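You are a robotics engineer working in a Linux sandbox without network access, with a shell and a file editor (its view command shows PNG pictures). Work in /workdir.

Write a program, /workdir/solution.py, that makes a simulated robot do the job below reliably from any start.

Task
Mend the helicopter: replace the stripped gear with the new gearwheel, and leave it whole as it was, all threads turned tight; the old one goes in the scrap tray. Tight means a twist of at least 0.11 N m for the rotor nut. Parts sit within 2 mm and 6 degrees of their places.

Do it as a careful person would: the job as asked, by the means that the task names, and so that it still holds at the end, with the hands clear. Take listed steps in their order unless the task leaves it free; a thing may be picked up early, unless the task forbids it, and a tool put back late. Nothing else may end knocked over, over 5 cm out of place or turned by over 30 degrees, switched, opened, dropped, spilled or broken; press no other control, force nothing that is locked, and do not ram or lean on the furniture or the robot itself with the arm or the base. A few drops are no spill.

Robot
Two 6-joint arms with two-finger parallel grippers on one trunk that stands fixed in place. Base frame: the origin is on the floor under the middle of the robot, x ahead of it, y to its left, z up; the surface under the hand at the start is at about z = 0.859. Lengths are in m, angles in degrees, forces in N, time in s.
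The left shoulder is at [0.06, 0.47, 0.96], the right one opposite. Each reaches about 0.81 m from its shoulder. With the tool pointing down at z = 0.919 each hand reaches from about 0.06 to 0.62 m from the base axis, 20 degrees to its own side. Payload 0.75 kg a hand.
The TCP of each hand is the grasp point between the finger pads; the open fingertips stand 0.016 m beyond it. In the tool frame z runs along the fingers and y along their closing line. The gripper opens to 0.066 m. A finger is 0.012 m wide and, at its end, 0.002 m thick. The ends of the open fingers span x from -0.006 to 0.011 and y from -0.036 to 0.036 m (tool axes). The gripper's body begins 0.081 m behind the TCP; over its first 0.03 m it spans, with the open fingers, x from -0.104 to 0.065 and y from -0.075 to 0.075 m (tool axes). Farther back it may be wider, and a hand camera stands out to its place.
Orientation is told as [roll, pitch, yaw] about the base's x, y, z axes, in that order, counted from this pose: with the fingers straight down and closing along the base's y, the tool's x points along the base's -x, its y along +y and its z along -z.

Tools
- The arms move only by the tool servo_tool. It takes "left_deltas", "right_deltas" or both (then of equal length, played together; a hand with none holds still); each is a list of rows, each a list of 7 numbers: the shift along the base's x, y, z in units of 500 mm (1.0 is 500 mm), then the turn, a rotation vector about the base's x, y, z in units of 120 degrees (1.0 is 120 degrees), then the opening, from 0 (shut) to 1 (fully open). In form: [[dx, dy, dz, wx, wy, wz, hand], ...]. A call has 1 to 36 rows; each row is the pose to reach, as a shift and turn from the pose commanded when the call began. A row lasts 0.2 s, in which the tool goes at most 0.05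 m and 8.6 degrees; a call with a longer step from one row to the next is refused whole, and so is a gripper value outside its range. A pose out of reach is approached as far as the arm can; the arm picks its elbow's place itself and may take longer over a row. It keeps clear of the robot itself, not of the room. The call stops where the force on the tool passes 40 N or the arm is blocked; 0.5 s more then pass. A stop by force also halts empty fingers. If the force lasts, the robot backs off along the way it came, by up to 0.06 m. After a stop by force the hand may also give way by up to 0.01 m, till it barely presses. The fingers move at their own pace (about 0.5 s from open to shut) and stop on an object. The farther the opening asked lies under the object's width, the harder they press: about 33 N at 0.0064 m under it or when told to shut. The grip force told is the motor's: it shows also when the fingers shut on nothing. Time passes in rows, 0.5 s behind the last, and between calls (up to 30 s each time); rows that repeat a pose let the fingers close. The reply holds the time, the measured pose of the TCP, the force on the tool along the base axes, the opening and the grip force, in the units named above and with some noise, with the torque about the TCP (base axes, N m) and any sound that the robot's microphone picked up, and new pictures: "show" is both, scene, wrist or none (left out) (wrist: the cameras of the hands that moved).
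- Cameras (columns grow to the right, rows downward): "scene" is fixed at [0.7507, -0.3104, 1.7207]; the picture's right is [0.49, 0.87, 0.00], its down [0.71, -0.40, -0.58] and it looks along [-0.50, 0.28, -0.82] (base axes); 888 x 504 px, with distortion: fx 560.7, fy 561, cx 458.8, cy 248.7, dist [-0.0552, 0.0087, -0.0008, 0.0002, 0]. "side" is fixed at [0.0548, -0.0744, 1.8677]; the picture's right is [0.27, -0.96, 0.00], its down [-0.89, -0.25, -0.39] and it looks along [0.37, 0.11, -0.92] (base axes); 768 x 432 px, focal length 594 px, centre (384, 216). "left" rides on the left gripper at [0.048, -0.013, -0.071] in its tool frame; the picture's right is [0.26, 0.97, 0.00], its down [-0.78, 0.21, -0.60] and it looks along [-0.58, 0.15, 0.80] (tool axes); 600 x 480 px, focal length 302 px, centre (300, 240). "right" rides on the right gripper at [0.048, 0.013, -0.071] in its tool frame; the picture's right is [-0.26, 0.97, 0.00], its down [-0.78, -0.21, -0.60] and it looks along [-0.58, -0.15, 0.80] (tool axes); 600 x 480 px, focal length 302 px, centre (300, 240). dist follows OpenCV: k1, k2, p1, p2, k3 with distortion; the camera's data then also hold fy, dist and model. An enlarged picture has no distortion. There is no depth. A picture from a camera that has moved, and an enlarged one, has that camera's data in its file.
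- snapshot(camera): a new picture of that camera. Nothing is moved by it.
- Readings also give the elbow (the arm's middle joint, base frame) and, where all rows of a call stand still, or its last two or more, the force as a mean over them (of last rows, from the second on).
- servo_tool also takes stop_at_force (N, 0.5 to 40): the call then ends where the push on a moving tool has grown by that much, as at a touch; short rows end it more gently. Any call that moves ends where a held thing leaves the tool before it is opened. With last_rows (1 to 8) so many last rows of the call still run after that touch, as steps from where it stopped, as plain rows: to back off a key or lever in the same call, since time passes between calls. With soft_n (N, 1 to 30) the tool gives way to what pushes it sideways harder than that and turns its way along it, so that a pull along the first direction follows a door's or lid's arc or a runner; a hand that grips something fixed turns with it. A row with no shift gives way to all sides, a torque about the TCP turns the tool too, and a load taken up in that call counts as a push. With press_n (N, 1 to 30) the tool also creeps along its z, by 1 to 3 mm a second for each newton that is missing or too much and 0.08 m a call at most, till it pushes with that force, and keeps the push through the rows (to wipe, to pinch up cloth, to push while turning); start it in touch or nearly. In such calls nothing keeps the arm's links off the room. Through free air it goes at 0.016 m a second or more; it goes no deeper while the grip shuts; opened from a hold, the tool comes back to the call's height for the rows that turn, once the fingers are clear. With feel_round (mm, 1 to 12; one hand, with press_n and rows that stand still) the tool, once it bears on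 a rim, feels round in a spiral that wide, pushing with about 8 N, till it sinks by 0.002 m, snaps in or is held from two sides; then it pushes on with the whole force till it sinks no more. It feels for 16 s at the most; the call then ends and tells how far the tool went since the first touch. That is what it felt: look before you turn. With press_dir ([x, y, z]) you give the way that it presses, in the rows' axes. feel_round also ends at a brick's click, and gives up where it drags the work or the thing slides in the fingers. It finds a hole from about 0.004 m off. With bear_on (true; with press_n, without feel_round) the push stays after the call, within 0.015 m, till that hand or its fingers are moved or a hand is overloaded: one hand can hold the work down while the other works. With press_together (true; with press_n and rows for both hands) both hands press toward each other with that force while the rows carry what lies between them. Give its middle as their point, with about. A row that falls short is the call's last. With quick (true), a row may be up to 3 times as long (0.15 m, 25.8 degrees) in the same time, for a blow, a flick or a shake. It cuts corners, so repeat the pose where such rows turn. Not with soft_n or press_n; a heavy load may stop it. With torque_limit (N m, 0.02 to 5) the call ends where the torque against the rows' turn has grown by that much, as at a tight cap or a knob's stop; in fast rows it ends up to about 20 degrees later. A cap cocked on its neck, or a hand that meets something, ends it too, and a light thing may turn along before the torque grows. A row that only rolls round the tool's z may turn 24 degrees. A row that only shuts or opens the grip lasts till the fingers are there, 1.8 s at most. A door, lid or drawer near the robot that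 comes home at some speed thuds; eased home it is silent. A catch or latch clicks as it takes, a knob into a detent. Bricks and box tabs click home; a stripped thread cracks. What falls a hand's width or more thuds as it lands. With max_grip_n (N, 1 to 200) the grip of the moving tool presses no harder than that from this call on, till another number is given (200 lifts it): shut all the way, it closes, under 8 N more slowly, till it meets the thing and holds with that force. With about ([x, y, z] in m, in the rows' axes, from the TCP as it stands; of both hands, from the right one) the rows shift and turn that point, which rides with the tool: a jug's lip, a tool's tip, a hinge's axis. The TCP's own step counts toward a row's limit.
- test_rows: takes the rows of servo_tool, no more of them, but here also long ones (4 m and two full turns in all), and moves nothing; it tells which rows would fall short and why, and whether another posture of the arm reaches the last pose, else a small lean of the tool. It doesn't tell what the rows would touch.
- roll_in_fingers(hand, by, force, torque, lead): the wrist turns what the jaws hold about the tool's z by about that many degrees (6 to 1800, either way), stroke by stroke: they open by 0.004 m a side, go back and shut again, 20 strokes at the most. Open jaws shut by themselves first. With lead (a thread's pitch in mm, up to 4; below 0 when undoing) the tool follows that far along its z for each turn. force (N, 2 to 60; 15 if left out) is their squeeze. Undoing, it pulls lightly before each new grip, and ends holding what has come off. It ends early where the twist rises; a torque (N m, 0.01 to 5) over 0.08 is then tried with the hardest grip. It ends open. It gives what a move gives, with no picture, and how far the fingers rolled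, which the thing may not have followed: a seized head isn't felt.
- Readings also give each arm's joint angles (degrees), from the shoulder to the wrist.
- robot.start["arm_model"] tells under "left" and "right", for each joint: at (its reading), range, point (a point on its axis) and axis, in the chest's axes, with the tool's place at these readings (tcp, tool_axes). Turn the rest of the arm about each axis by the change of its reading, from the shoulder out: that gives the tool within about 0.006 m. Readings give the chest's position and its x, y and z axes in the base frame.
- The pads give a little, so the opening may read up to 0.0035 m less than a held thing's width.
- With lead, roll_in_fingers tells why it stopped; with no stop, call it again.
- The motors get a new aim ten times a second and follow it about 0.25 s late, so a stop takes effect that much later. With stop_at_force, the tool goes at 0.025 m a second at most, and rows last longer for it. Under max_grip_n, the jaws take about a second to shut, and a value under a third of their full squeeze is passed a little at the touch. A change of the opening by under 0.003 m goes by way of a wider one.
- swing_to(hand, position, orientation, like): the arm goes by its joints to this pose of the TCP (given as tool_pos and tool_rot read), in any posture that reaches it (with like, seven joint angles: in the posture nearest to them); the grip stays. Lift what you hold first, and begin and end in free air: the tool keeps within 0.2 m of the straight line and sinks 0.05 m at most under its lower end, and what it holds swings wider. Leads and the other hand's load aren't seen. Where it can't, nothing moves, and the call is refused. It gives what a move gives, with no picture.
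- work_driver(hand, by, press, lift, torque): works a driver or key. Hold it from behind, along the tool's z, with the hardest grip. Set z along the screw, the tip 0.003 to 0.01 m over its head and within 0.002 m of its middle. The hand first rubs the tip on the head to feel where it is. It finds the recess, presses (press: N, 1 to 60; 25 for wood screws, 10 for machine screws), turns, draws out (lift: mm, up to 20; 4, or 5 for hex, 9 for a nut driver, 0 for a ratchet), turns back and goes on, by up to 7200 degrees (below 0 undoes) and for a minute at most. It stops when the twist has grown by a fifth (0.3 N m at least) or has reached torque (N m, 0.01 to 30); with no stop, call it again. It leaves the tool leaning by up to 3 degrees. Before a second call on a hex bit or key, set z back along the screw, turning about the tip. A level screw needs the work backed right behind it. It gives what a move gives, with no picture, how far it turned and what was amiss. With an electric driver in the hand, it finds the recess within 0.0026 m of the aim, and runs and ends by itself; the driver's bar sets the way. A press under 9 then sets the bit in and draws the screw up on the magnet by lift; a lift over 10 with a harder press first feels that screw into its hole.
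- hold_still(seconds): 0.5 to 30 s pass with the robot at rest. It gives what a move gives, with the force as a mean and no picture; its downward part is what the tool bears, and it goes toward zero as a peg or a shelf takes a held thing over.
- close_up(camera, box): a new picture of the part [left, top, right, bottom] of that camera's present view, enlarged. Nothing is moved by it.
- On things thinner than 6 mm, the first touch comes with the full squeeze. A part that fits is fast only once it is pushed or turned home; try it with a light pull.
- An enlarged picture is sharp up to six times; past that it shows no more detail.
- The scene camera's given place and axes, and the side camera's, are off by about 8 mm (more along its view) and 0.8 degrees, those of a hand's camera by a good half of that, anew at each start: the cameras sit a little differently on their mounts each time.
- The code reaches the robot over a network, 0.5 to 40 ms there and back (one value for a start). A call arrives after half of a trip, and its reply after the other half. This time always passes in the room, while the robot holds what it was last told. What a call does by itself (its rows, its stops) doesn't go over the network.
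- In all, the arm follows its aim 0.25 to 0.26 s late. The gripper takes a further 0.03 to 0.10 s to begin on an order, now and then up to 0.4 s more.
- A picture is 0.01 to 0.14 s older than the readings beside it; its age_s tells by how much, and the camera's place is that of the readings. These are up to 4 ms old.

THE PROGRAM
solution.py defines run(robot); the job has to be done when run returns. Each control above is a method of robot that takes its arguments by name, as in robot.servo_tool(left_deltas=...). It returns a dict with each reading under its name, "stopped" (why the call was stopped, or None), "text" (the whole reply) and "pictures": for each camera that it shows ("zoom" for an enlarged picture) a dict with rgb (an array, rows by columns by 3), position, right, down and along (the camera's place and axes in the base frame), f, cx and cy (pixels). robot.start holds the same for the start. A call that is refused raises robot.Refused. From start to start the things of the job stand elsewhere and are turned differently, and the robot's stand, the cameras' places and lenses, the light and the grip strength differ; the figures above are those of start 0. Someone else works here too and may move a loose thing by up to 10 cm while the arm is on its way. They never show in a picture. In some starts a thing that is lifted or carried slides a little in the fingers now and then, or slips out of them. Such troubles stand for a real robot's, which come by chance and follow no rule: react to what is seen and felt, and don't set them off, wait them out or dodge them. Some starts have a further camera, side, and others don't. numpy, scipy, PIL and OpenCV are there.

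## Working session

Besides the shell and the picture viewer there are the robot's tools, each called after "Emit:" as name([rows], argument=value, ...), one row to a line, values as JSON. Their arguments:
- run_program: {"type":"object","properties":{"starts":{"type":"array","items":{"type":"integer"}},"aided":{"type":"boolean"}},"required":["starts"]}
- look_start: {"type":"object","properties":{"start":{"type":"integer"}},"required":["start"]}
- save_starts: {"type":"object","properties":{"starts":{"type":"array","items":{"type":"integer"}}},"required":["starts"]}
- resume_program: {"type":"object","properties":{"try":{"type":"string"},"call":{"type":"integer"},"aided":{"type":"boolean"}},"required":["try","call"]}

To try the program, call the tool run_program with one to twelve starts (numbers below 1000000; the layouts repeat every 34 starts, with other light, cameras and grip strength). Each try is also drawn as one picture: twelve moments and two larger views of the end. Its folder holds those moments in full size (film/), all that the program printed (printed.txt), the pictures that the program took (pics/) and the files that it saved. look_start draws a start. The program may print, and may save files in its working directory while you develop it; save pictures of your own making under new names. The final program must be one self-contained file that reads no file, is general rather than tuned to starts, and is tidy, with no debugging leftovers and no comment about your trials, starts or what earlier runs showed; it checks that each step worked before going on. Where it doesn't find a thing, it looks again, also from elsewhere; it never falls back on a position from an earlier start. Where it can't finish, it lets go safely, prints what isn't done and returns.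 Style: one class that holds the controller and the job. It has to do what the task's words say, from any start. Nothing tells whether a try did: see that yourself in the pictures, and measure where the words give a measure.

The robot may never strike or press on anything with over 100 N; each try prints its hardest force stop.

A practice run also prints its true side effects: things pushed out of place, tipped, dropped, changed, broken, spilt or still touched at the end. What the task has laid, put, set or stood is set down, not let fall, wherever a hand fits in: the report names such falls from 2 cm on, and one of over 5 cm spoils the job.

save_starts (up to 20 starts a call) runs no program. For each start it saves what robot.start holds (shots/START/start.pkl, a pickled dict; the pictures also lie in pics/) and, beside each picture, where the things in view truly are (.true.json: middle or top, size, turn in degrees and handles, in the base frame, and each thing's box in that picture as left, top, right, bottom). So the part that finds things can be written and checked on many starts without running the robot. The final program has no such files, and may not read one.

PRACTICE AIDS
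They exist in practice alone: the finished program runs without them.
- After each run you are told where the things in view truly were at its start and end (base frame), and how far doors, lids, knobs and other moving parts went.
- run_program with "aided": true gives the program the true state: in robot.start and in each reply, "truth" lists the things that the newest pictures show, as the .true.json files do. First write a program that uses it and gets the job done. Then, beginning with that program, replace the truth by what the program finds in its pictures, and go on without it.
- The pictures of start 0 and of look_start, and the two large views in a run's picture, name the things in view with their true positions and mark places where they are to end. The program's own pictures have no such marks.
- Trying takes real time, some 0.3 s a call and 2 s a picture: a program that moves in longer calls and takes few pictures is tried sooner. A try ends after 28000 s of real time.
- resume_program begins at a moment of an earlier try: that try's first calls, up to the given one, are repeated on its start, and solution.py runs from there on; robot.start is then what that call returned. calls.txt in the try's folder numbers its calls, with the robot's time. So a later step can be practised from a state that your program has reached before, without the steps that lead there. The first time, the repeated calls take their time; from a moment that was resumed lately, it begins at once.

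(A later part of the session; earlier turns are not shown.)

View /workdir/my/m.png

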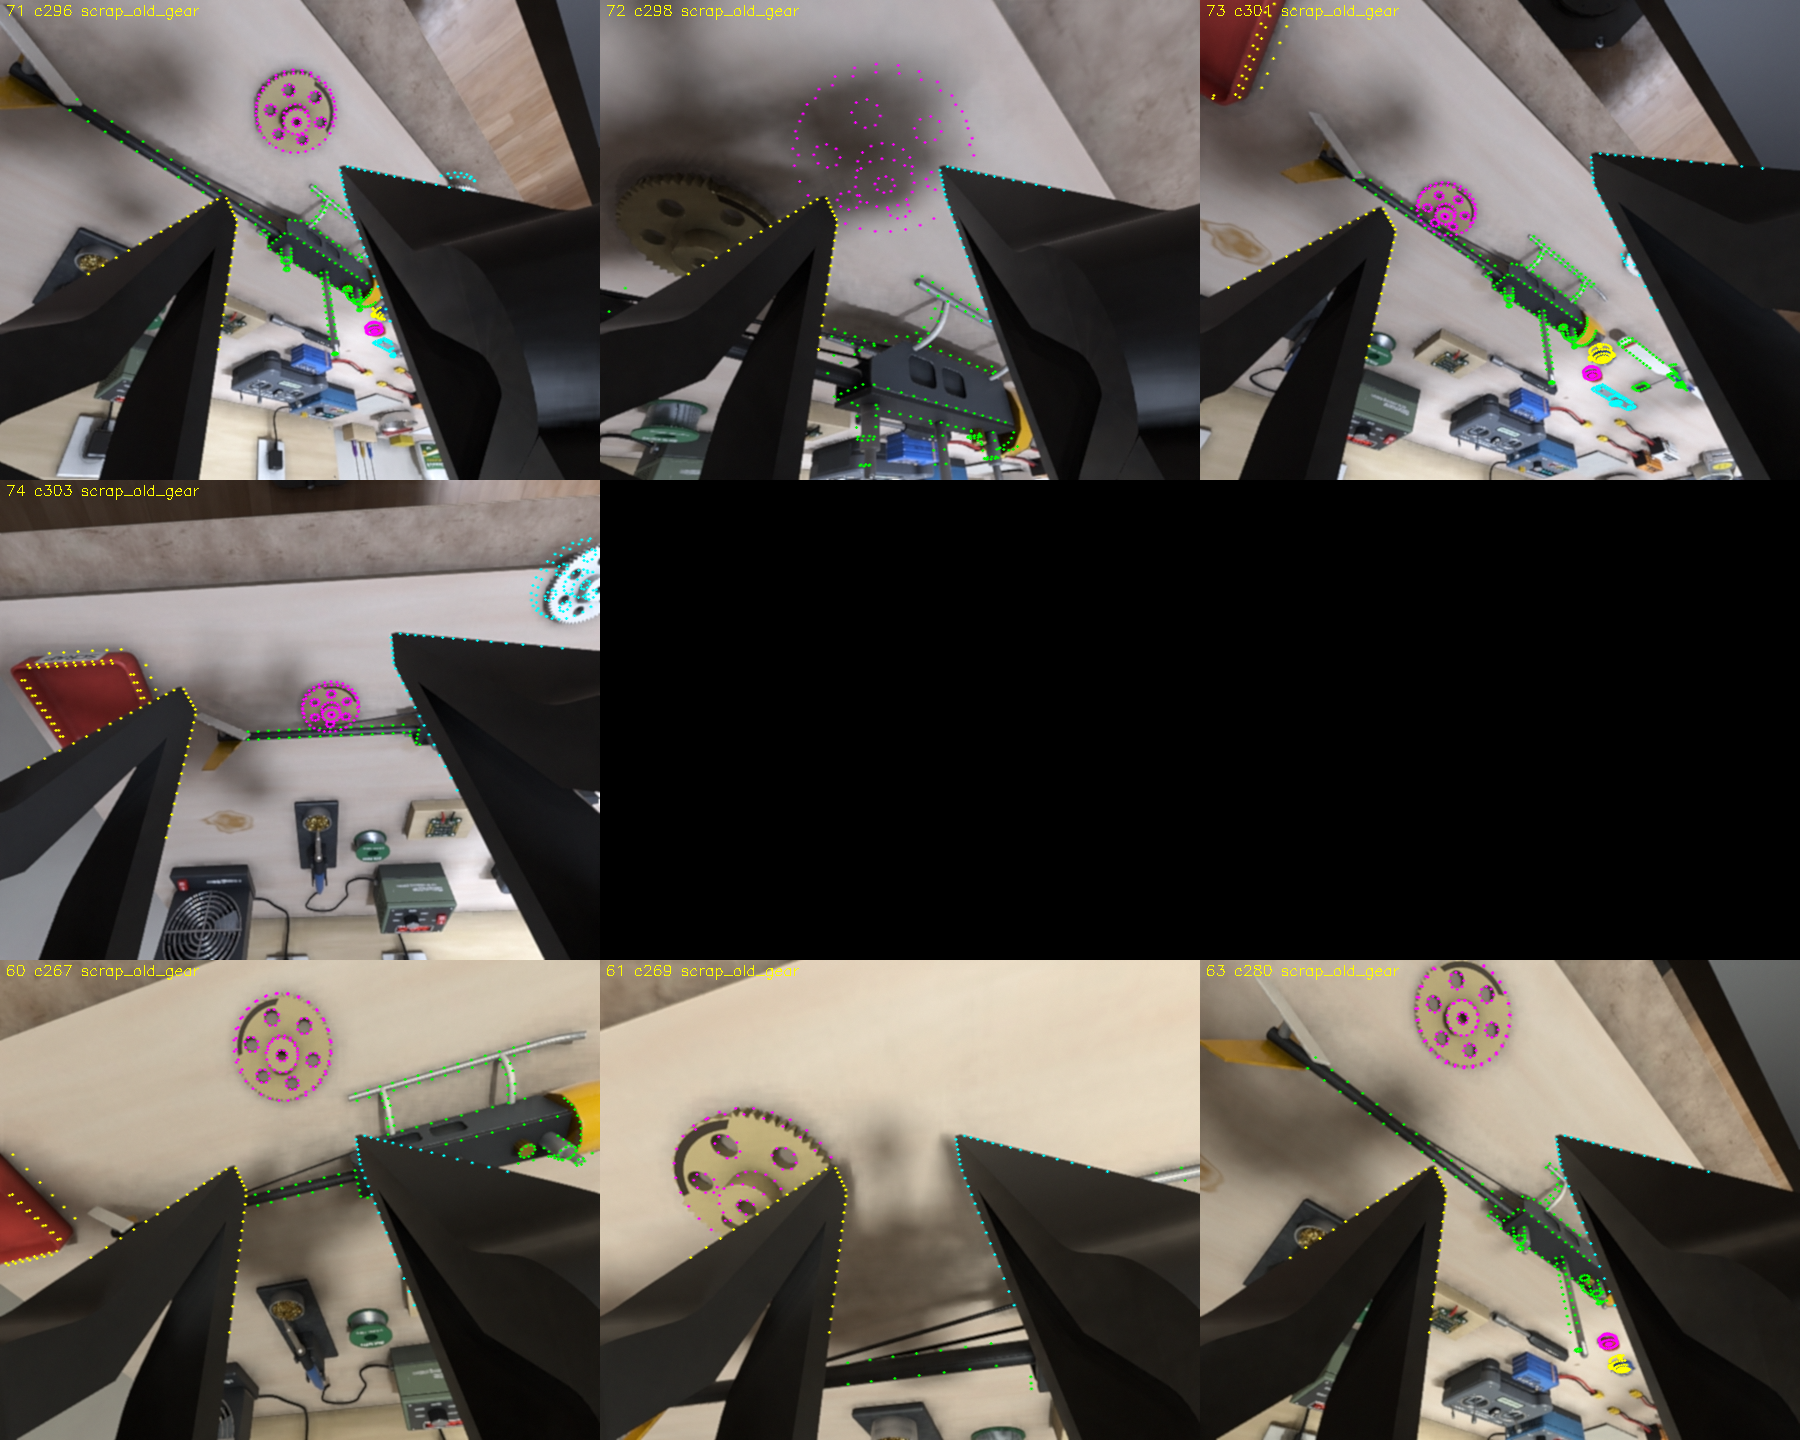

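```bash
cd /workdir; for s in 225 216 218; do echo == $s; sed -n '/STEP tighten/,$p' runs/031_start$s/trace.txt | grep -E "roll|shut" | tail -22 | sed 's/tip.*Tz/Tz/' | cut -c1-120; done
```

```text
== 225
697   roll -6 turns 0.12 [152.0, -92.0, -93.0, -93.0] Tz 0.07 w 23.0 g 23.2 
698   roll -6 turns 0.10 [146.0, -92.0, -93.0, -93.0] Tz 0.05 w 23.0 g 22.2 
700   roll -6 turns 0.08 [140.0, -92.0, -93.0, -93.0] Tz 0.07 w 23.0 g 22.5 
701   roll -6 turns 0.07 [134.0, -92.0, -93.0, -93.0] Tz 0.11 w 23.0 g 22.3 
702   roll -6 turns 0.05 [128.0, -92.0, -93.0, -93.0] Tz 0.1 w 23.0 g 23.2 
703   roll -6 turns 0.03 [122.0, -92.0, -93.0, -93.0] Tz 0.11 w 23.0 g 23.1 
705   roll -6 turns 0.02 [116.0, -92.0, -93.0, -93.0] Tz 0.16 w 23.0 g 23.3 
706   roll -6 turns -0.00 [110.0, -92.0, -93.0, -93.0] Tz 0.11 w 23.0 g 22.9 
707   roll -6 turns -0.02 [104.0, -93.0, -93.0, -93.0] Tz 0.11 w 23.0 g 22.8 
708   roll -6 turns -0.03 [98.0, -93.0, -93.0, -93.0] Tz 0.11 w 23.0 g 22.8 
710   roll -6 turns -0.05 [93.0, -93.0, -93.0, -93.0] Tz 0.08 w 23.0 g 23.3 
711   roll -6 turns -0.07 [87.0, -93.0, -93.0, -93.0] Tz 0.13 w 23.0 g 23.7 
712   roll -6 turns -0.08 [81.0, -93.0, -93.0, -93.0] Tz 0.11 w 23.0 g 22.8 
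713   roll -6 turns -0.10 [75.0, -93.0, -93.0, -93.0] Tz 0.11 w 23.0 g 22.8 
715   roll -6 turns -0.12 [69.0, -93.0, -93.0, -93.0] Tz 0.15 w 23.0 g 23.4 
716   roll -6 turns -0.13 [64.0, -93.0, -93.0, -93.0] Tz 0.17 w 23.0 g 22.9 
717   roll -6 turns -0.15 [59.0, -93.0, -93.0, -93.0] Tz 0.14 w 23.0 g 22.8 
718   roll -6 turns -0.17 [54.0, -93.0, -93.0, -93.0] Tz 0.22 w 23.0 g 23.1 
720   roll -6 turns -0.18 [49.0, -93.0, -93.0, -93.0] Tz 0.26 w 23.4 g 22.5 
722   roll -6 turns -0.20 [44.0, -93.0, -93.0, -93.0] Tz 0.32 w 23.5 g 23.0 
724   roll -6 turns -0.22 [40.0, -95.0, -95.0, -95.0] Tz 0.27 w 23.3 g 22.8 
726   roll -6 turns -0.23 [37.0, -97.0, -97.0, -97.0] Tz 0.25 w 23.8 g 22.7 
== 216
679   roll 306 turns 0.15 [-88.0, -91.0, -91.0, -91.0] Tz -0.08 w 36.0 g 0.1 
686   shut Tz 0.03 w 24.0 g 33.0 
688   roll -6 turns 0.13 [-94.0, -91.0, -91.0, -91.0] Tz 0.1 w 24.0 g 32.7 
689   roll -6 turns 0.12 [-100.0, -91.0, -91.0, -91.0] Tz 0.12 w 23.9 g 33.6 
690   roll -6 turns 0.10 [-106.0, -91.0, -91.0, -91.0] Tz 0.08 w 23.9 g 33.1 
692   roll -6 turns 0.08 [-113.0, -91.0, -91.0, -91.0] Tz 0.15 w 23.4 g 32.6 
693   roll -6 turns 0.07 [-119.0, -91.0, -91.0, -91.0] Tz 0.13 w 23.4 g 33.1 
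694   roll -6 turns 0.05 [-125.0, -91.0, -91.0, -91.0] Tz 0.07 w 23.4 g 33.3 
695   roll -6 turns 0.03 [-132.0, -91.0, -91.0, -91.0] Tz 0.12 w 23.4 g 33.3 
697   roll -6 turns 0.02 [-138.0, -91.0, -91.0, -91.0] Tz 0.14 w 23.4 g 32.9 
698   roll -6 turns -0.00 [-144.0, -91.0, -91.0, -91.0] Tz 0.12 w 23.4 g 33.0 
699   roll -6 turns -0.02 [-150.0, -91.0, -91.0, -91.0] Tz 0.11 w 23.3 g 32.7 
700   roll -6 turns -0.03 [-157.0, -91.0, -91.0, -91.0] Tz 0.13 w 23.3 g 33.3 
702   roll -6 turns -0.05 [-163.0, -92.0, -92.0, -91.0] Tz 0.17 w 23.3 g 32.9 
703   roll -6 turns -0.07 [-169.0, -92.0, -92.0, -91.0] Tz 0.16 w 23.3 g 33.2 
704   roll -6 turns -0.08 [-175.0, -92.0, -92.0, -91.0] Tz 0.18 w 23.3 g 33.2 
705   roll -6 turns -0.10 [179.0, -92.0, -92.0, -91.0] Tz 0.13 w 23.3 g 32.7 
707   roll -6 turns -0.12 [173.0, -92.0, -92.0, -91.0] Tz 0.24 w 23.2 g 33.1 
709   roll -6 turns -0.13 [167.0, -92.0, -92.0, -91.0] Tz 0.23 w 23.2 g 33.1 
711   roll -6 turns -0.15 [161.0, -92.0, -92.0, -91.0] Tz 0.26 w 23.2 g 33.0 
713   roll -6 turns -0.17 [155.0, -92.0, -92.0, -91.0] Tz 0.29 w 23.2 g 33.2 
715   roll -6 turns -0.18 [149.0, -92.0, -92.0, -91.0] Tz 0.35 w 23.2 g 33.0 
== 218
686   roll -6 turns 0.18 [-162.0, -92.0, -93.0, -92.0] Tz 0.12 w 23.0 g 33.0 
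687   roll -6 turns 0.17 [-168.0, -92.0, -93.0, -92.0] Tz 0.14 w 23.0 g 33.1 
689   roll -6 turns 0.15 [-174.0, -92.0, -93.0, -92.0] Tz 0.11 w 23.0 g 32.4 
695   roll 305 turns 0.15 [-174.0, -92.0, -93.0, -92.0] Tz -0.09 w 36.0 g 0.1 
699   shut Tz -0.01 w 23.6 g 33.2 
701   roll -6 turns 0.13 [-180.0, -93.0, -93.0, -93.0] Tz 0.15 w 23.6 g 32.3 
702   roll -6 turns 0.12 [174.0, -93.0, -93.0, -93.0] Tz 0.11 w 23.6 g 32.7 
703   roll -6 turns 0.10 [168.0, -93.0, -93.0, -93.0] Tz 0.14 w 23.6 g 33.0 
705   roll -6 turns 0.08 [162.0, -93.0, -93.0, -93.0] Tz 0.15 w 23.6 g 32.9 
706   roll -6 turns 0.07 [156.0, -93.0, -93.0, -93.0] Tz 0.13 w 23.6 g 32.5 
707   roll -6 turns 0.05 [149.0, -93.0, -93.0, -93.0] Tz 0.11 w 23.6 g 33.4 
708   roll -6 turns 0.03 [143.0, -93.0, -93.0, -93.0] Tz 0.12 w 23.6 g 33.4 
710   roll -6 turns 0.02 [137.0, -93.0, -93.0, -93.0] Tz 0.17 w 23.6 g 33.2 
711   roll -6 turns -0.00 [131.0, -93.0, -93.0, -93.0] Tz 0.18 w 23.6 g 33.0 
712   roll -6 turns -0.02 [125.0, -93.0, -93.0, -93.0] Tz 0.19 w 23.6 g 33.3 
713   roll -6 turns -0.03 [119.0, -93.0, -93.0, -93.0] Tz 0.16 w 23.6 g 32.5 
715   roll -6 turns -0.05 [113.0, -93.0, -93.0, -93.0] Tz 0.19 w 23.6 g 32.7 
716   roll -6 turns -0.07 [107.0, -93.0, -93.0, -93.0] Tz 0.2 w 23.6 g 33.1 
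718   roll -6 turns -0.08 [101.0, -93.0, -93.0, -93.0] Tz 0.23 w 23.6 g 33.1 
720   roll -6 turns -0.10 [95.0, -93.0, -93.0, -93.0] Tz 0.27 w 23.6 g 33.0 
722   roll -6 turns -0.12 [89.0, -93.0, -93.0, -93.0] Tz 0.34 w 23.6 g 33.0 
724   roll -6 turns -0.13 [83.0, -94.0, -94.0, -93.0] Tz 0.35 w 23.5 g 33.1 
```

```bash
cd /workdir; ls; ls src my; wc -l src/*.py my/core.py; cat solution.py
```

```text
my
pics
runs
shots
solution.py
src
start0
my:
F1.pkl
G0.pkl
G1.pkl
__pycache__
ba.py
ba0.py
baretest.py
base.py
boss.py
boss2.py
build.sh
calls.py
coltest.py
core.py
core_v3.py
dev.py
dims.py
drift.py
dry.py
e1.py
ed.py
fing0.py
flip.py
kin.py
linktest.py
m.png
m1.png
m2.png
model0.py
mont.py
mstat.py
ortho.py
plot.py
pm.py
pv.py
reach.py
rp.py
sab.py
sag.npy
sagfit.py
scantest.py
src_v1
src_v2
src_v3
stiff.py
t1.py
t2.py
t3.py
t4.py
t5.py
tips.py
top.py
vis.py

src:
a_geometry.py
b_shapes.py
c_models.py
d_pictures.py
e_class.py
f_finding.py
g_moving.py
h_handling.py
i_job.py
   171 src/a_geometry.py
    91 src/b_shapes.py
   133 src/c_models.py
    73 src/d_pictures.py
   309 src/e_class.py
   231 src/f_finding.py
   193 src/g_moving.py
   324 src/h_handling.py
   284 src/i_job.py
  1809 my/core.py
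  3618 total
import sys; sys.path.insert(0,'/workdir/my')
from dev import *
def run(robot): main(robot,lambda m:m.repair())
```

```bash
cd /workdir; cat src/a_geometry.py src/b_shapes.py src/c_models.py
```

```text
"""Replace the stripped main gear of a model helicopter.

Lengths are in mm and angles in radians, except where a name says degrees.
"""
from types import SimpleNamespace

import cv2
import numpy as np
from numpy.linalg import inv, norm, solve
from scipy.spatial import ConvexHull
from scipy.spatial.transform import Rotation


# ---------------------------------------------------------------- poses

DOWN = np.diag([-1.0, 1.0, -1.0])


def unit(v):
    return v / np.maximum(norm(v, axis=-1, keepdims=True), 1e-12)


def turn(vector):
    return cv2.Rodrigues(np.array(vector, float))[0]


def frame(place=(0, 0, 0), axes=np.eye(3)):
    pose = np.eye(4)
    pose[:3, :3], pose[:3, 3] = axes, place
    return pose


def upright(place=(0, 0, 0), degrees=0.0):
    return frame(place, turn([0, 0, np.radians(degrees)]))


def pointing_down(place, degrees=0.0, lean=0.0):
    """A tool pose; lean tips the fingers the way that the hand camera looks."""
    return upright(place, degrees) @ frame(axes=turn([0, -np.radians(lean), 0]) @ DOWN)


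def tipped(degrees, old=0.0, new=0.0):
    """A turn about the x axis that brings the point at height old to height new."""
    return frame((0, 0, new), turn([np.radians(degrees), 0, 0])) @ frame((0, 0, -old))


def carry(pose, points):
    return np.asarray(points, float) @ pose[:3, :3].T + pose[:3, 3]


def twist(step):
    return frame(step[:3], turn(step[3:]))


def gap(goal, pose):
    """Shift and rotation vector, along the base axes, from pose to goal."""
    rotation = Rotation.from_matrix(goal[:3, :3] @ pose[:3, :3].T)
    return np.r_[goal[:3, 3] - pose[:3, 3], rotation.as_rotvec()]


def moved(pose, step):
    return frame(pose[:3, 3] + step[:3], turn(step[3:]) @ pose[:3, :3])


def raised(pose, height):
    return frame((0, 0, height)) @ pose


def adjoint(pose):
    axes = pose[:3, :3]
    return np.block([[axes, np.cross(pose[:3, 3], axes.T).T], [np.zeros((3, 3)), axes]])


def polar(radius, degrees):
    return carry(upright(degrees=degrees), (radius, 0, 0))


def heading(pose):
    return np.degrees(np.arctan2(-pose[0, 1], pose[1, 1]))


def tilt(pose):
    return np.degrees(np.arccos(np.clip(pose[2, 2], -1, 1)))


def wrap(degrees, period=360.0):
    return (degrees + period / 2) % period - period / 2


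def spread(mm, degrees):
    return np.r_[np.broadcast_to(mm, 3), np.radians(np.broadcast_to(degrees, 3))]


# ---------------------------------------------------------------- arms

JOINTS = [0, 1, 3, 4, 5, 6]
STIFFNESS = np.array([43.0, 265.0, 227.0, 10.0, 37.0, 10.4])  # N m a radian


def make_arm(start, side):
    model = start["arm_model"][side]
    chest = frame(np.array(start["chest position"]) * 1e3, np.array(start["chest axes"]).T)
    axes = Rotation.from_matrix(np.array(model["tool_axes"]).T).as_matrix()
    points = carry(chest, np.array(model["point"])[JOINTS] * 1e3)
    home = chest @ frame(np.array(model["tcp"]) * 1e3, axes)
    shoulder, elbow, wrist = points[[1, 2, 4]]
    return SimpleNamespace(
        at=np.radians(model["at"])[JOINTS], points=points, home=home,
        axes=unit(np.array(model["axis"])[JOINTS] @ chest[:3, :3].T),
        shoulder=shoulder, span=0.989 * (norm(elbow - shoulder) + norm(wrist - elbow)),
        hand=norm(home[:3, 3] - wrist), joints=None, aim=None, width=None, opening=1.0,
        offset=np.zeros(6), trim=np.zeros(6), way=np.zeros(6), astray=False)


def forward(arm, joints):
    """The tool's pose, and each joint's screw about the base origin."""
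    pose, axes, points = np.eye(4), [], []
    for axis, point, angle in zip(arm.axes, arm.points, joints - arm.at):
        axes.append(pose[:3, :3] @ axis)
        points.append(carry(pose, point))
        rotation = turn(axis * angle)
        pose = pose @ frame(point - rotation @ point, rotation)
    return pose @ arm.home, np.hstack([np.cross(points, axes), axes]).T


def backward(arm, goal, joints):
    """The joint angles, near the given ones, that come closest to the goal."""
    scale = np.array([1, 1, 1, 200, 200, 200.0])
    for _ in range(40):
        pose, screws = forward(arm, joints)
        error = gap(goal, pose) * scale
        if np.abs(error).max() < 0.005:
            break
        slope = adjoint(frame(-pose[:3, 3])) @ screws * scale[:, None]
        step = solve(slope.T @ slope + 4 * np.eye(6), slope.T @ error)
        joints = joints + step * min(1, 0.3 / np.abs(step).max())
        joints[2] = max(joints[2], np.radians(8))
    return joints


def aim_for(arm, joints):
    """The pose to command so that, for all their sag and friction, the joints read these angles."""
    wrist = carry(forward(arm, joints)[0], (0, 0, -arm.hand))
    lever = norm((wrist - arm.shoulder)[:2]) / 400
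    sag = np.radians([0.04, 1.25 * lever - 0.36, 0.6, 0, 0, 0]) + arm.trim
    friction = np.radians([0.22, 0.12 + 0.55 * lever, 0.5, 0.18, 0.2, 0.38])
    return forward(arm, joints - sag + friction * arm.way)[0]


def azimuth(arm, place):
    x, y = place[:2] - arm.shoulder[:2]
    return np.degrees(np.arctan2(y, x))


def wrist_roll(arm, pose):
    """Degrees by which a tool pose is turned out of the arm's own plane."""
    return wrap(heading(pose) - azimuth(arm, pose[:3, 3]))


def headroom(arm, pose):
    """How far the tool could rise from a pose before the arm is stretched out."""
    wrist = carry(pose, (0, 0, -arm.hand)) - arm.shoulder
    return np.sqrt(max(arm.span ** 2 - wrist[:2] @ wrist[:2], 0)) - wrist[2]


def overbend(arm, pose):
    """The turn that a tool pose needs so that the wrist does not bend to its stop."""
    reach = carry(pose, (0, 0, -arm.hand)) - arm.shoulder
    forearm = turn(unit(np.cross((0, 0, 1), reach)) * np.arccos(min(norm(reach) / arm.span, 1))) @ unit(reach)
    excess = np.arccos(forearm @ pose[:3, 2]) - np.radians(121)
    return np.r_[0, 0, 0, unit(np.cross(pose[:3, 2], forearm)) * max(excess, 0)]

# ---------------------------------------------------------------- shapes

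def piece(points=(), along=(0, 0, 1), bulge=0.0, solids=()):
    """Samples of visible edges, and the convex solids that hide what lies behind them.

    A sample with a bulge lies on the axis of a round rod and stands for its outline.
    """
    points = np.array(points, float).reshape(-1, 3)
    return SimpleNamespace(
        points=points, along=unit(np.broadcast_to(np.array(along, float), points.shape)),
        bulge=np.broadcast_to(bulge, len(points)), solids=list(solids))


def join(*pieces):
    return piece(np.vstack([p.points for p in pieces]), np.vstack([p.along for p in pieces]),
                 np.concatenate([p.bulge for p in pieces]), sum((p.solids for p in pieces), []))


def line(a, b, count, bulge=0.0):
    a, b = np.array(a, float), np.array(b, float)
    return piece(a + (np.arange(count)[:, None] + 0.5) / count * (b - a), b - a, bulge)


def path(corners, count):
    return join(*(line(a, b, count) for a, b in zip(corners, corners[1:])))


def rod(a, b, radius, count):
    return join(line(a, b, count, radius), line(a, b, count, -radius))


def ring(z, radius, count, x=0.0, y=0.0):
    angle = (np.arange(count) + 0.5) * 2 * np.pi / count
    c, s = np.cos(angle), np.sin(angle)
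    return piece(np.c_[x + radius * c, y + radius * s, z + 0 * c], np.c_[-s, c, 0 * c])


def ball(centre, radius):
    return join(*(rod(centre - way, centre + way, radius, 1) for way in ring(0, 0.1, 10).points[:5]))


def solid(corners):
    corners = np.array(corners, float)
    faces = ConvexHull(corners).equations
    faces = faces[np.unique(faces.round(4), axis=0, return_index=True)[1]]
    return piece(solids=[SimpleNamespace(corners=corners, faces=faces)])


def box(xs, ys, zs):
    return solid([(x, y, z) for x in xs for y in ys for z in zs])


def drum(low, high, radius, x=0.0, y=0.0):
    return solid(np.vstack([ring(z, radius, 16, x, y).points for z in (low, high)]))


def disc(low, high, radius, count):
    return join(ring(low, radius, count), ring(high, radius, count), drum(low, high, radius))


def posed(shape, pose):
    return join(piece(carry(pose, shape.points), shape.along @ pose[:3, :3].T, shape.bulge),
                *(solid(carry(pose, body.corners)) for body in shape.solids))


def bulk(shape):
    """Points that together span the shape."""
    return np.vstack([shape.points] + [body.corners for body in shape.solids])


def outline(shape, eye):
    sight = eye - shape.points
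    sight -= shape.along * (sight * shape.along).sum(1, keepdims=True)
    near = np.clip(np.abs(shape.bulge) / np.maximum(norm(sight, axis=1), 1e-6), 0, 1)
    sight = unit(sight)
    aside = np.cross(shape.along, sight) * (shape.bulge * np.sqrt(1 - near ** 2))[:, None]
    return shape.points + aside + sight * (np.abs(shape.bulge) * near)[:, None]


def hidden(shape, points, eye, skin):
    """Which points lie behind the shape's solids, shrunk by skin."""
    result = np.zeros(len(points), bool)
    for faces in (body.faces for body in shape.solids):
        slope = (eye - points) @ faces[:, :3].T
        slope[np.abs(slope) < 1e-9] = 1e-9
        cross = -(points @ faces[:, :3].T + faces[:, 3] + skin) / slope
        enter = np.where(slope < 0, cross, 0).max(1, initial=0)
        result |= enter < np.where(slope > 0, cross, 1).min(1, initial=1)
    return result


MAST_TOP, PIN_TOP, THREAD_TOP, THREAD_FOOT, TRAY_FLOOR = 141.0, 80.0, 137.5, 132.0, 4.0


def finger_shape(side):
    """One finger in the tool's axes, its pad at y = 0."""
    far, near, back = (-1.14, 0, 16), (8.7, 0, 16), (8.7, side * 1.7, 16)
    far_root, back_root = (-15.1, side * 3.8, -24), (16.8, side * 19.2, -24)
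    return join(
        line(far, near, 6), line(far, far_root, 14), line(back, back_root, 14),
        solid([far, near, back, (-1.14, side * 1.7, 16), far_root, back_root,
               (16.8, side * 3.8, -24), (-15.1, side * 19.2, -24)]),
        solid([(x, side * y, -24) for x in (-15.1, 16.8) for y in (3.8, 19.2)]
              + [(x, side * y, -60) for x in (-20, 22) for y in (4, 34)]))


def body_shape():
    """The airframe: the origin is on the bench under the mast, the nose along +y."""
    canopy = [(0, 62, 64), (10, 62, 61), (18, 62, 53), (20, 62, 43), (10, 62, 25), (0, 80, 64),
              (12, 80, 60), (22, 80, 43), (10, 80, 22), (12, 115, 38), (0, 131, 33)]
    flank = [(62, 21), (62, 52), (-64, 52), (-64, 36), (-40, 21)]
    pieces = [
        rod((0, -70, 42.2), (0, -240, 42.2), 4.1, 16), box((-16, 4), (-280, -235), (15, 90)),
        rod((0, 0, 54), (0, 0, 131), 2.95, 12), ring(MAST_TOP, 2, 8), drum(52, MAST_TOP, 2.8),
        line((-13.8, -63.9, 52), (13.8, -63.9, 52), 5), ring(60, 4.2, 10, 0, 37),
        solid([(x, y, z) for x in (-14, 14) for y, z in flank]),
        solid([(s * x, y, z) for s in (1, -1) for x, y, z in canopy])]
    for s in (1, -1):
        pieces += [
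            rod((s * 40, -55, 2.5), (s * 40, 68, 2.5), 2.5, 14),
            line((s * 13.8, -63.9, 52), (s * 13.8, 60, 52), 14),
            line((s * 13.8, -40, 20.7), (s * 13.8, 60, 20.7), 10),
            line((s * 13.8, -63.9, 36), (s * 13.8, -40, 20.7), 3),
            rod((0, s * 52, 54), (0, s * 52, 68), 4.5, 3), drum(52, 70, 4.5, 0, s * 52),
            ring(70, 4.5, 10, 0, s * 52), ring(PIN_TOP, 2.2, 6, 0, s * 52),
            path([(s * x, 62.5, z) for x, z in [(0, 64.4), (10.4, 61.4), (18.2, 52.8), (20.5, 43)]], 3),
            path([(s * x, 80, z) for x, z in [(0, 63.7), (10.9, 60.7), (19, 52)]], 3)]
        for y in (-32.3, 45.6):
            pieces += [rod((s * 17, y, 22.2), (s * 29, y, 19.9), 2, 2),
                       rod((s * 31, y, 19), (s * 38, y, 10.3), 2, 2)]
    return join(*pieces)


def gear_shape():
    holes = [ring(7.2, 4.45, 8, x, y) for x, y, _ in ring(0, 20.4, 6).points]
    return join(ring(0, 31.7, 30), ring(7.2, 31.7, 30), drum(0, 7.2, 30.5),
                disc(7.2, 17, 9.9, 16), ring(17, 3.3, 8), *holes)


def bridge_shape():
    pieces = [box((-10, 10), (-58, 58), (0, 4.8)), disc(4.8, 14, 10, 16), ring(14, 3.35, 8)]
    for s in (1, -1):
        pieces += [line((s * 10, -54, z), (s * 10, 54, z), 14) for z in (0, 4.8)]
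        pieces += [path([(x, s * y, 4.8) for x, y in [(-10, 56.2), (-6.2, 60.1), (6.2, 60.1), (10, 56.2)]], 2),
                   ring(4.8, 2.8, 6, 0, s * 52.1)]
    return join(*pieces)


def swashplate_shape():
    links = [join(ball(end, 2.2), rod(end * (0.81, 0.81, 1), end * (0.9, 0.9, 1), 1.0, 2))
             for end in ring(6.8, 20.9, 6).points[::2]]
    return join(disc(2.4, 10.8, 16.8, 24), ring(16, 13, 20), drum(12.5, 16, 13),
                ring(18, 8, 14), drum(16, 18, 8), ring(18, 3.35, 8), *links)


def head_shape():
    blade = [(6.5, 34), (-4, 34), (-15.5, 60), (-15.5, 168), (0, 176), (6.5, 172)]
    pieces = [rod((0, 0, 1), (0, 0, 16), 8.9, 4), disc(0, 30, 8.9, 16), ring(30, 3.35, 8)]
    for s in (1, -1):
        grip = [(4.7, 10), (4.7, 35.7), (-4.7, 35.7), (-4.7, 10)]
        paddle = [(53.9, 9.35), (77.8, 9.35), (77.8, -9.35), (53.9, -9.35), (53.9, 9.35)]
        pieces += [
            path([(x, s * y, 26.1) for x, y in grip], 4), box((-4.7, 4.7), (s * 5, s * 35.7), (18, 26.1)),
            path([(s * x, y, 9.4) for x, y in paddle], 4), box((s * 54, s * 78), (-9.4, 9.4), (6.8, 9.4)),
            solid([(s * x, s * y, z) for z in (21, 23) for x, y in blade])]
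        pieces += [line((x, s * 10, 18), (x, s * 34, 18), 4) for x in (4.7, -4.7)]
        pieces += [line((s * x, s * 62, 22.2), (s * x, s * 160, 22.2), 10) for x in (6.5, -15.45)]
        pieces += [line((s * 6.5, s * y, 23.2), (-s * 15.45, s * y, 23.2), 4) for y in (150.6, 160.8)]
    return join(*pieces)


def nut_shape():
    return join(disc(4.6, 13, 12.65, 24), ring(13, 3.4, 10), rod((0, 0, 5), (0, 0, 12), 12.65, 2),
                disc(0, 4.6, 6.7, 14), ring(0, 3.4, 10), rod((0, 0, 0), (0, 0, 4.6), 6.7, 2))


def tray_shape():
    wall = join(line((55, -44, 26), (55, 44, 26), 10), line((52, -44, 26), (52, 44, 26), 10),
                line((55, -44, 0), (55, 44, 0), 6), box((52, 55), (-52, 52), (0, 26)))
    return join(*(posed(wall, upright(degrees=degrees)) for degrees in (0, 90, 180, 270)))


def hand_boxes(width):
    """The gripper and its camera in the tool's axes: x from, x to, half breadth, lowest z."""
    return [(-4, 11, width / 2 + 4, 16), (-15, 17, width / 2 + 19, 0), (-20, 22, width / 2 + 34, -24),
            (-30, 30, 75, -76), (-104, 65, 50, -81), (25, 88, 42, -52)]


def thing(shape, colour, paint, period, **more):
    """paint: points that show the colour; period: degrees of turn after which it looks the same."""
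    return SimpleNamespace(shape=shape, bulk=bulk(shape), colour=colour, paint=paint, period=period, **more)


def nut_lying(quarters, middle, period, grip):
    """The nut tipped over by quarter turns; middle is the height of its knurled rim's centre."""
    return thing(posed(nut_shape(), tipped(90 * quarters, 8.8, middle)), "red", ring(middle + 3, 4, 8).points, period,
                 seat=132, grip=grip, across=25, square=quarters == 1, leans=(0,), quarters=quarters, middle=middle)


NUTS = (nut_lying(0, 8.8, 20, 2.5), nut_lying(1, 12.65, 360, 3.3), nut_lying(2, 4.2, 20, 0.8))

# seat: the height of a part's foot on the mast; grip: that of the fingertips over its foot;
# across: its width there; square: the jaws must close along its x; leans: how the hand may lean.
THINGS = {
    "helicopter": thing(body_shape(), "yellow", line((-9, 71, 63), (9, 71, 63), 5).points, 360),
    "scrap tray": thing(tray_shape(), "red", ring(26, 25, 8).points, 90),
    "old gear": thing(gear_shape(), "yellow", ring(7.2, 13.5, 12).points, 60,
                      seat=52, grip=9.5, across=20, square=False, leans=(0, 10, 20, 30)),
    "new gear": thing(gear_shape(), "plain", ring(7.2, 13.5, 12).points, 60,
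                      seat=52, grip=9.5, across=20, square=False, leans=(0, 10, 20, 30)),
    "bridge": thing(bridge_shape(), "plain", line((0, -48, 5), (0, 48, 5), 8).points, 180,
                    seat=70, grip=3.0, across=20, square=True, leans=(0, 10, 20)),
    "swashplate": thing(swashplate_shape(), "blue", ring(10.8, 15.3, 12).points, 120,
                        seat=84, grip=3.5, across=33.6, square=True, leans=(0, 10, 20)),
    "rotor head": thing(head_shape(), "blue", [(0, y, 26.1) for y in (-25, -20, -15, 15, 20, 25)], 180,
                        seat=102, grip=14, across=18, square=True, leans=(0, 10)),
    "nut": NUTS[0],
}
FINGERS = {f"{side} finger {s}": SimpleNamespace(shape=finger_shape(s)) for side in ("left", "right") for s in (1, -1)}
FINGERTIP = np.array([3.0, 0.0, 16.0])
STACK = ("old gear", "bridge", "swashplate", "rotor head", "nut")
UNDER_NUT = ("new gear", *STACK[1:-1])
PARTS = ("new gear", *STACK)
```

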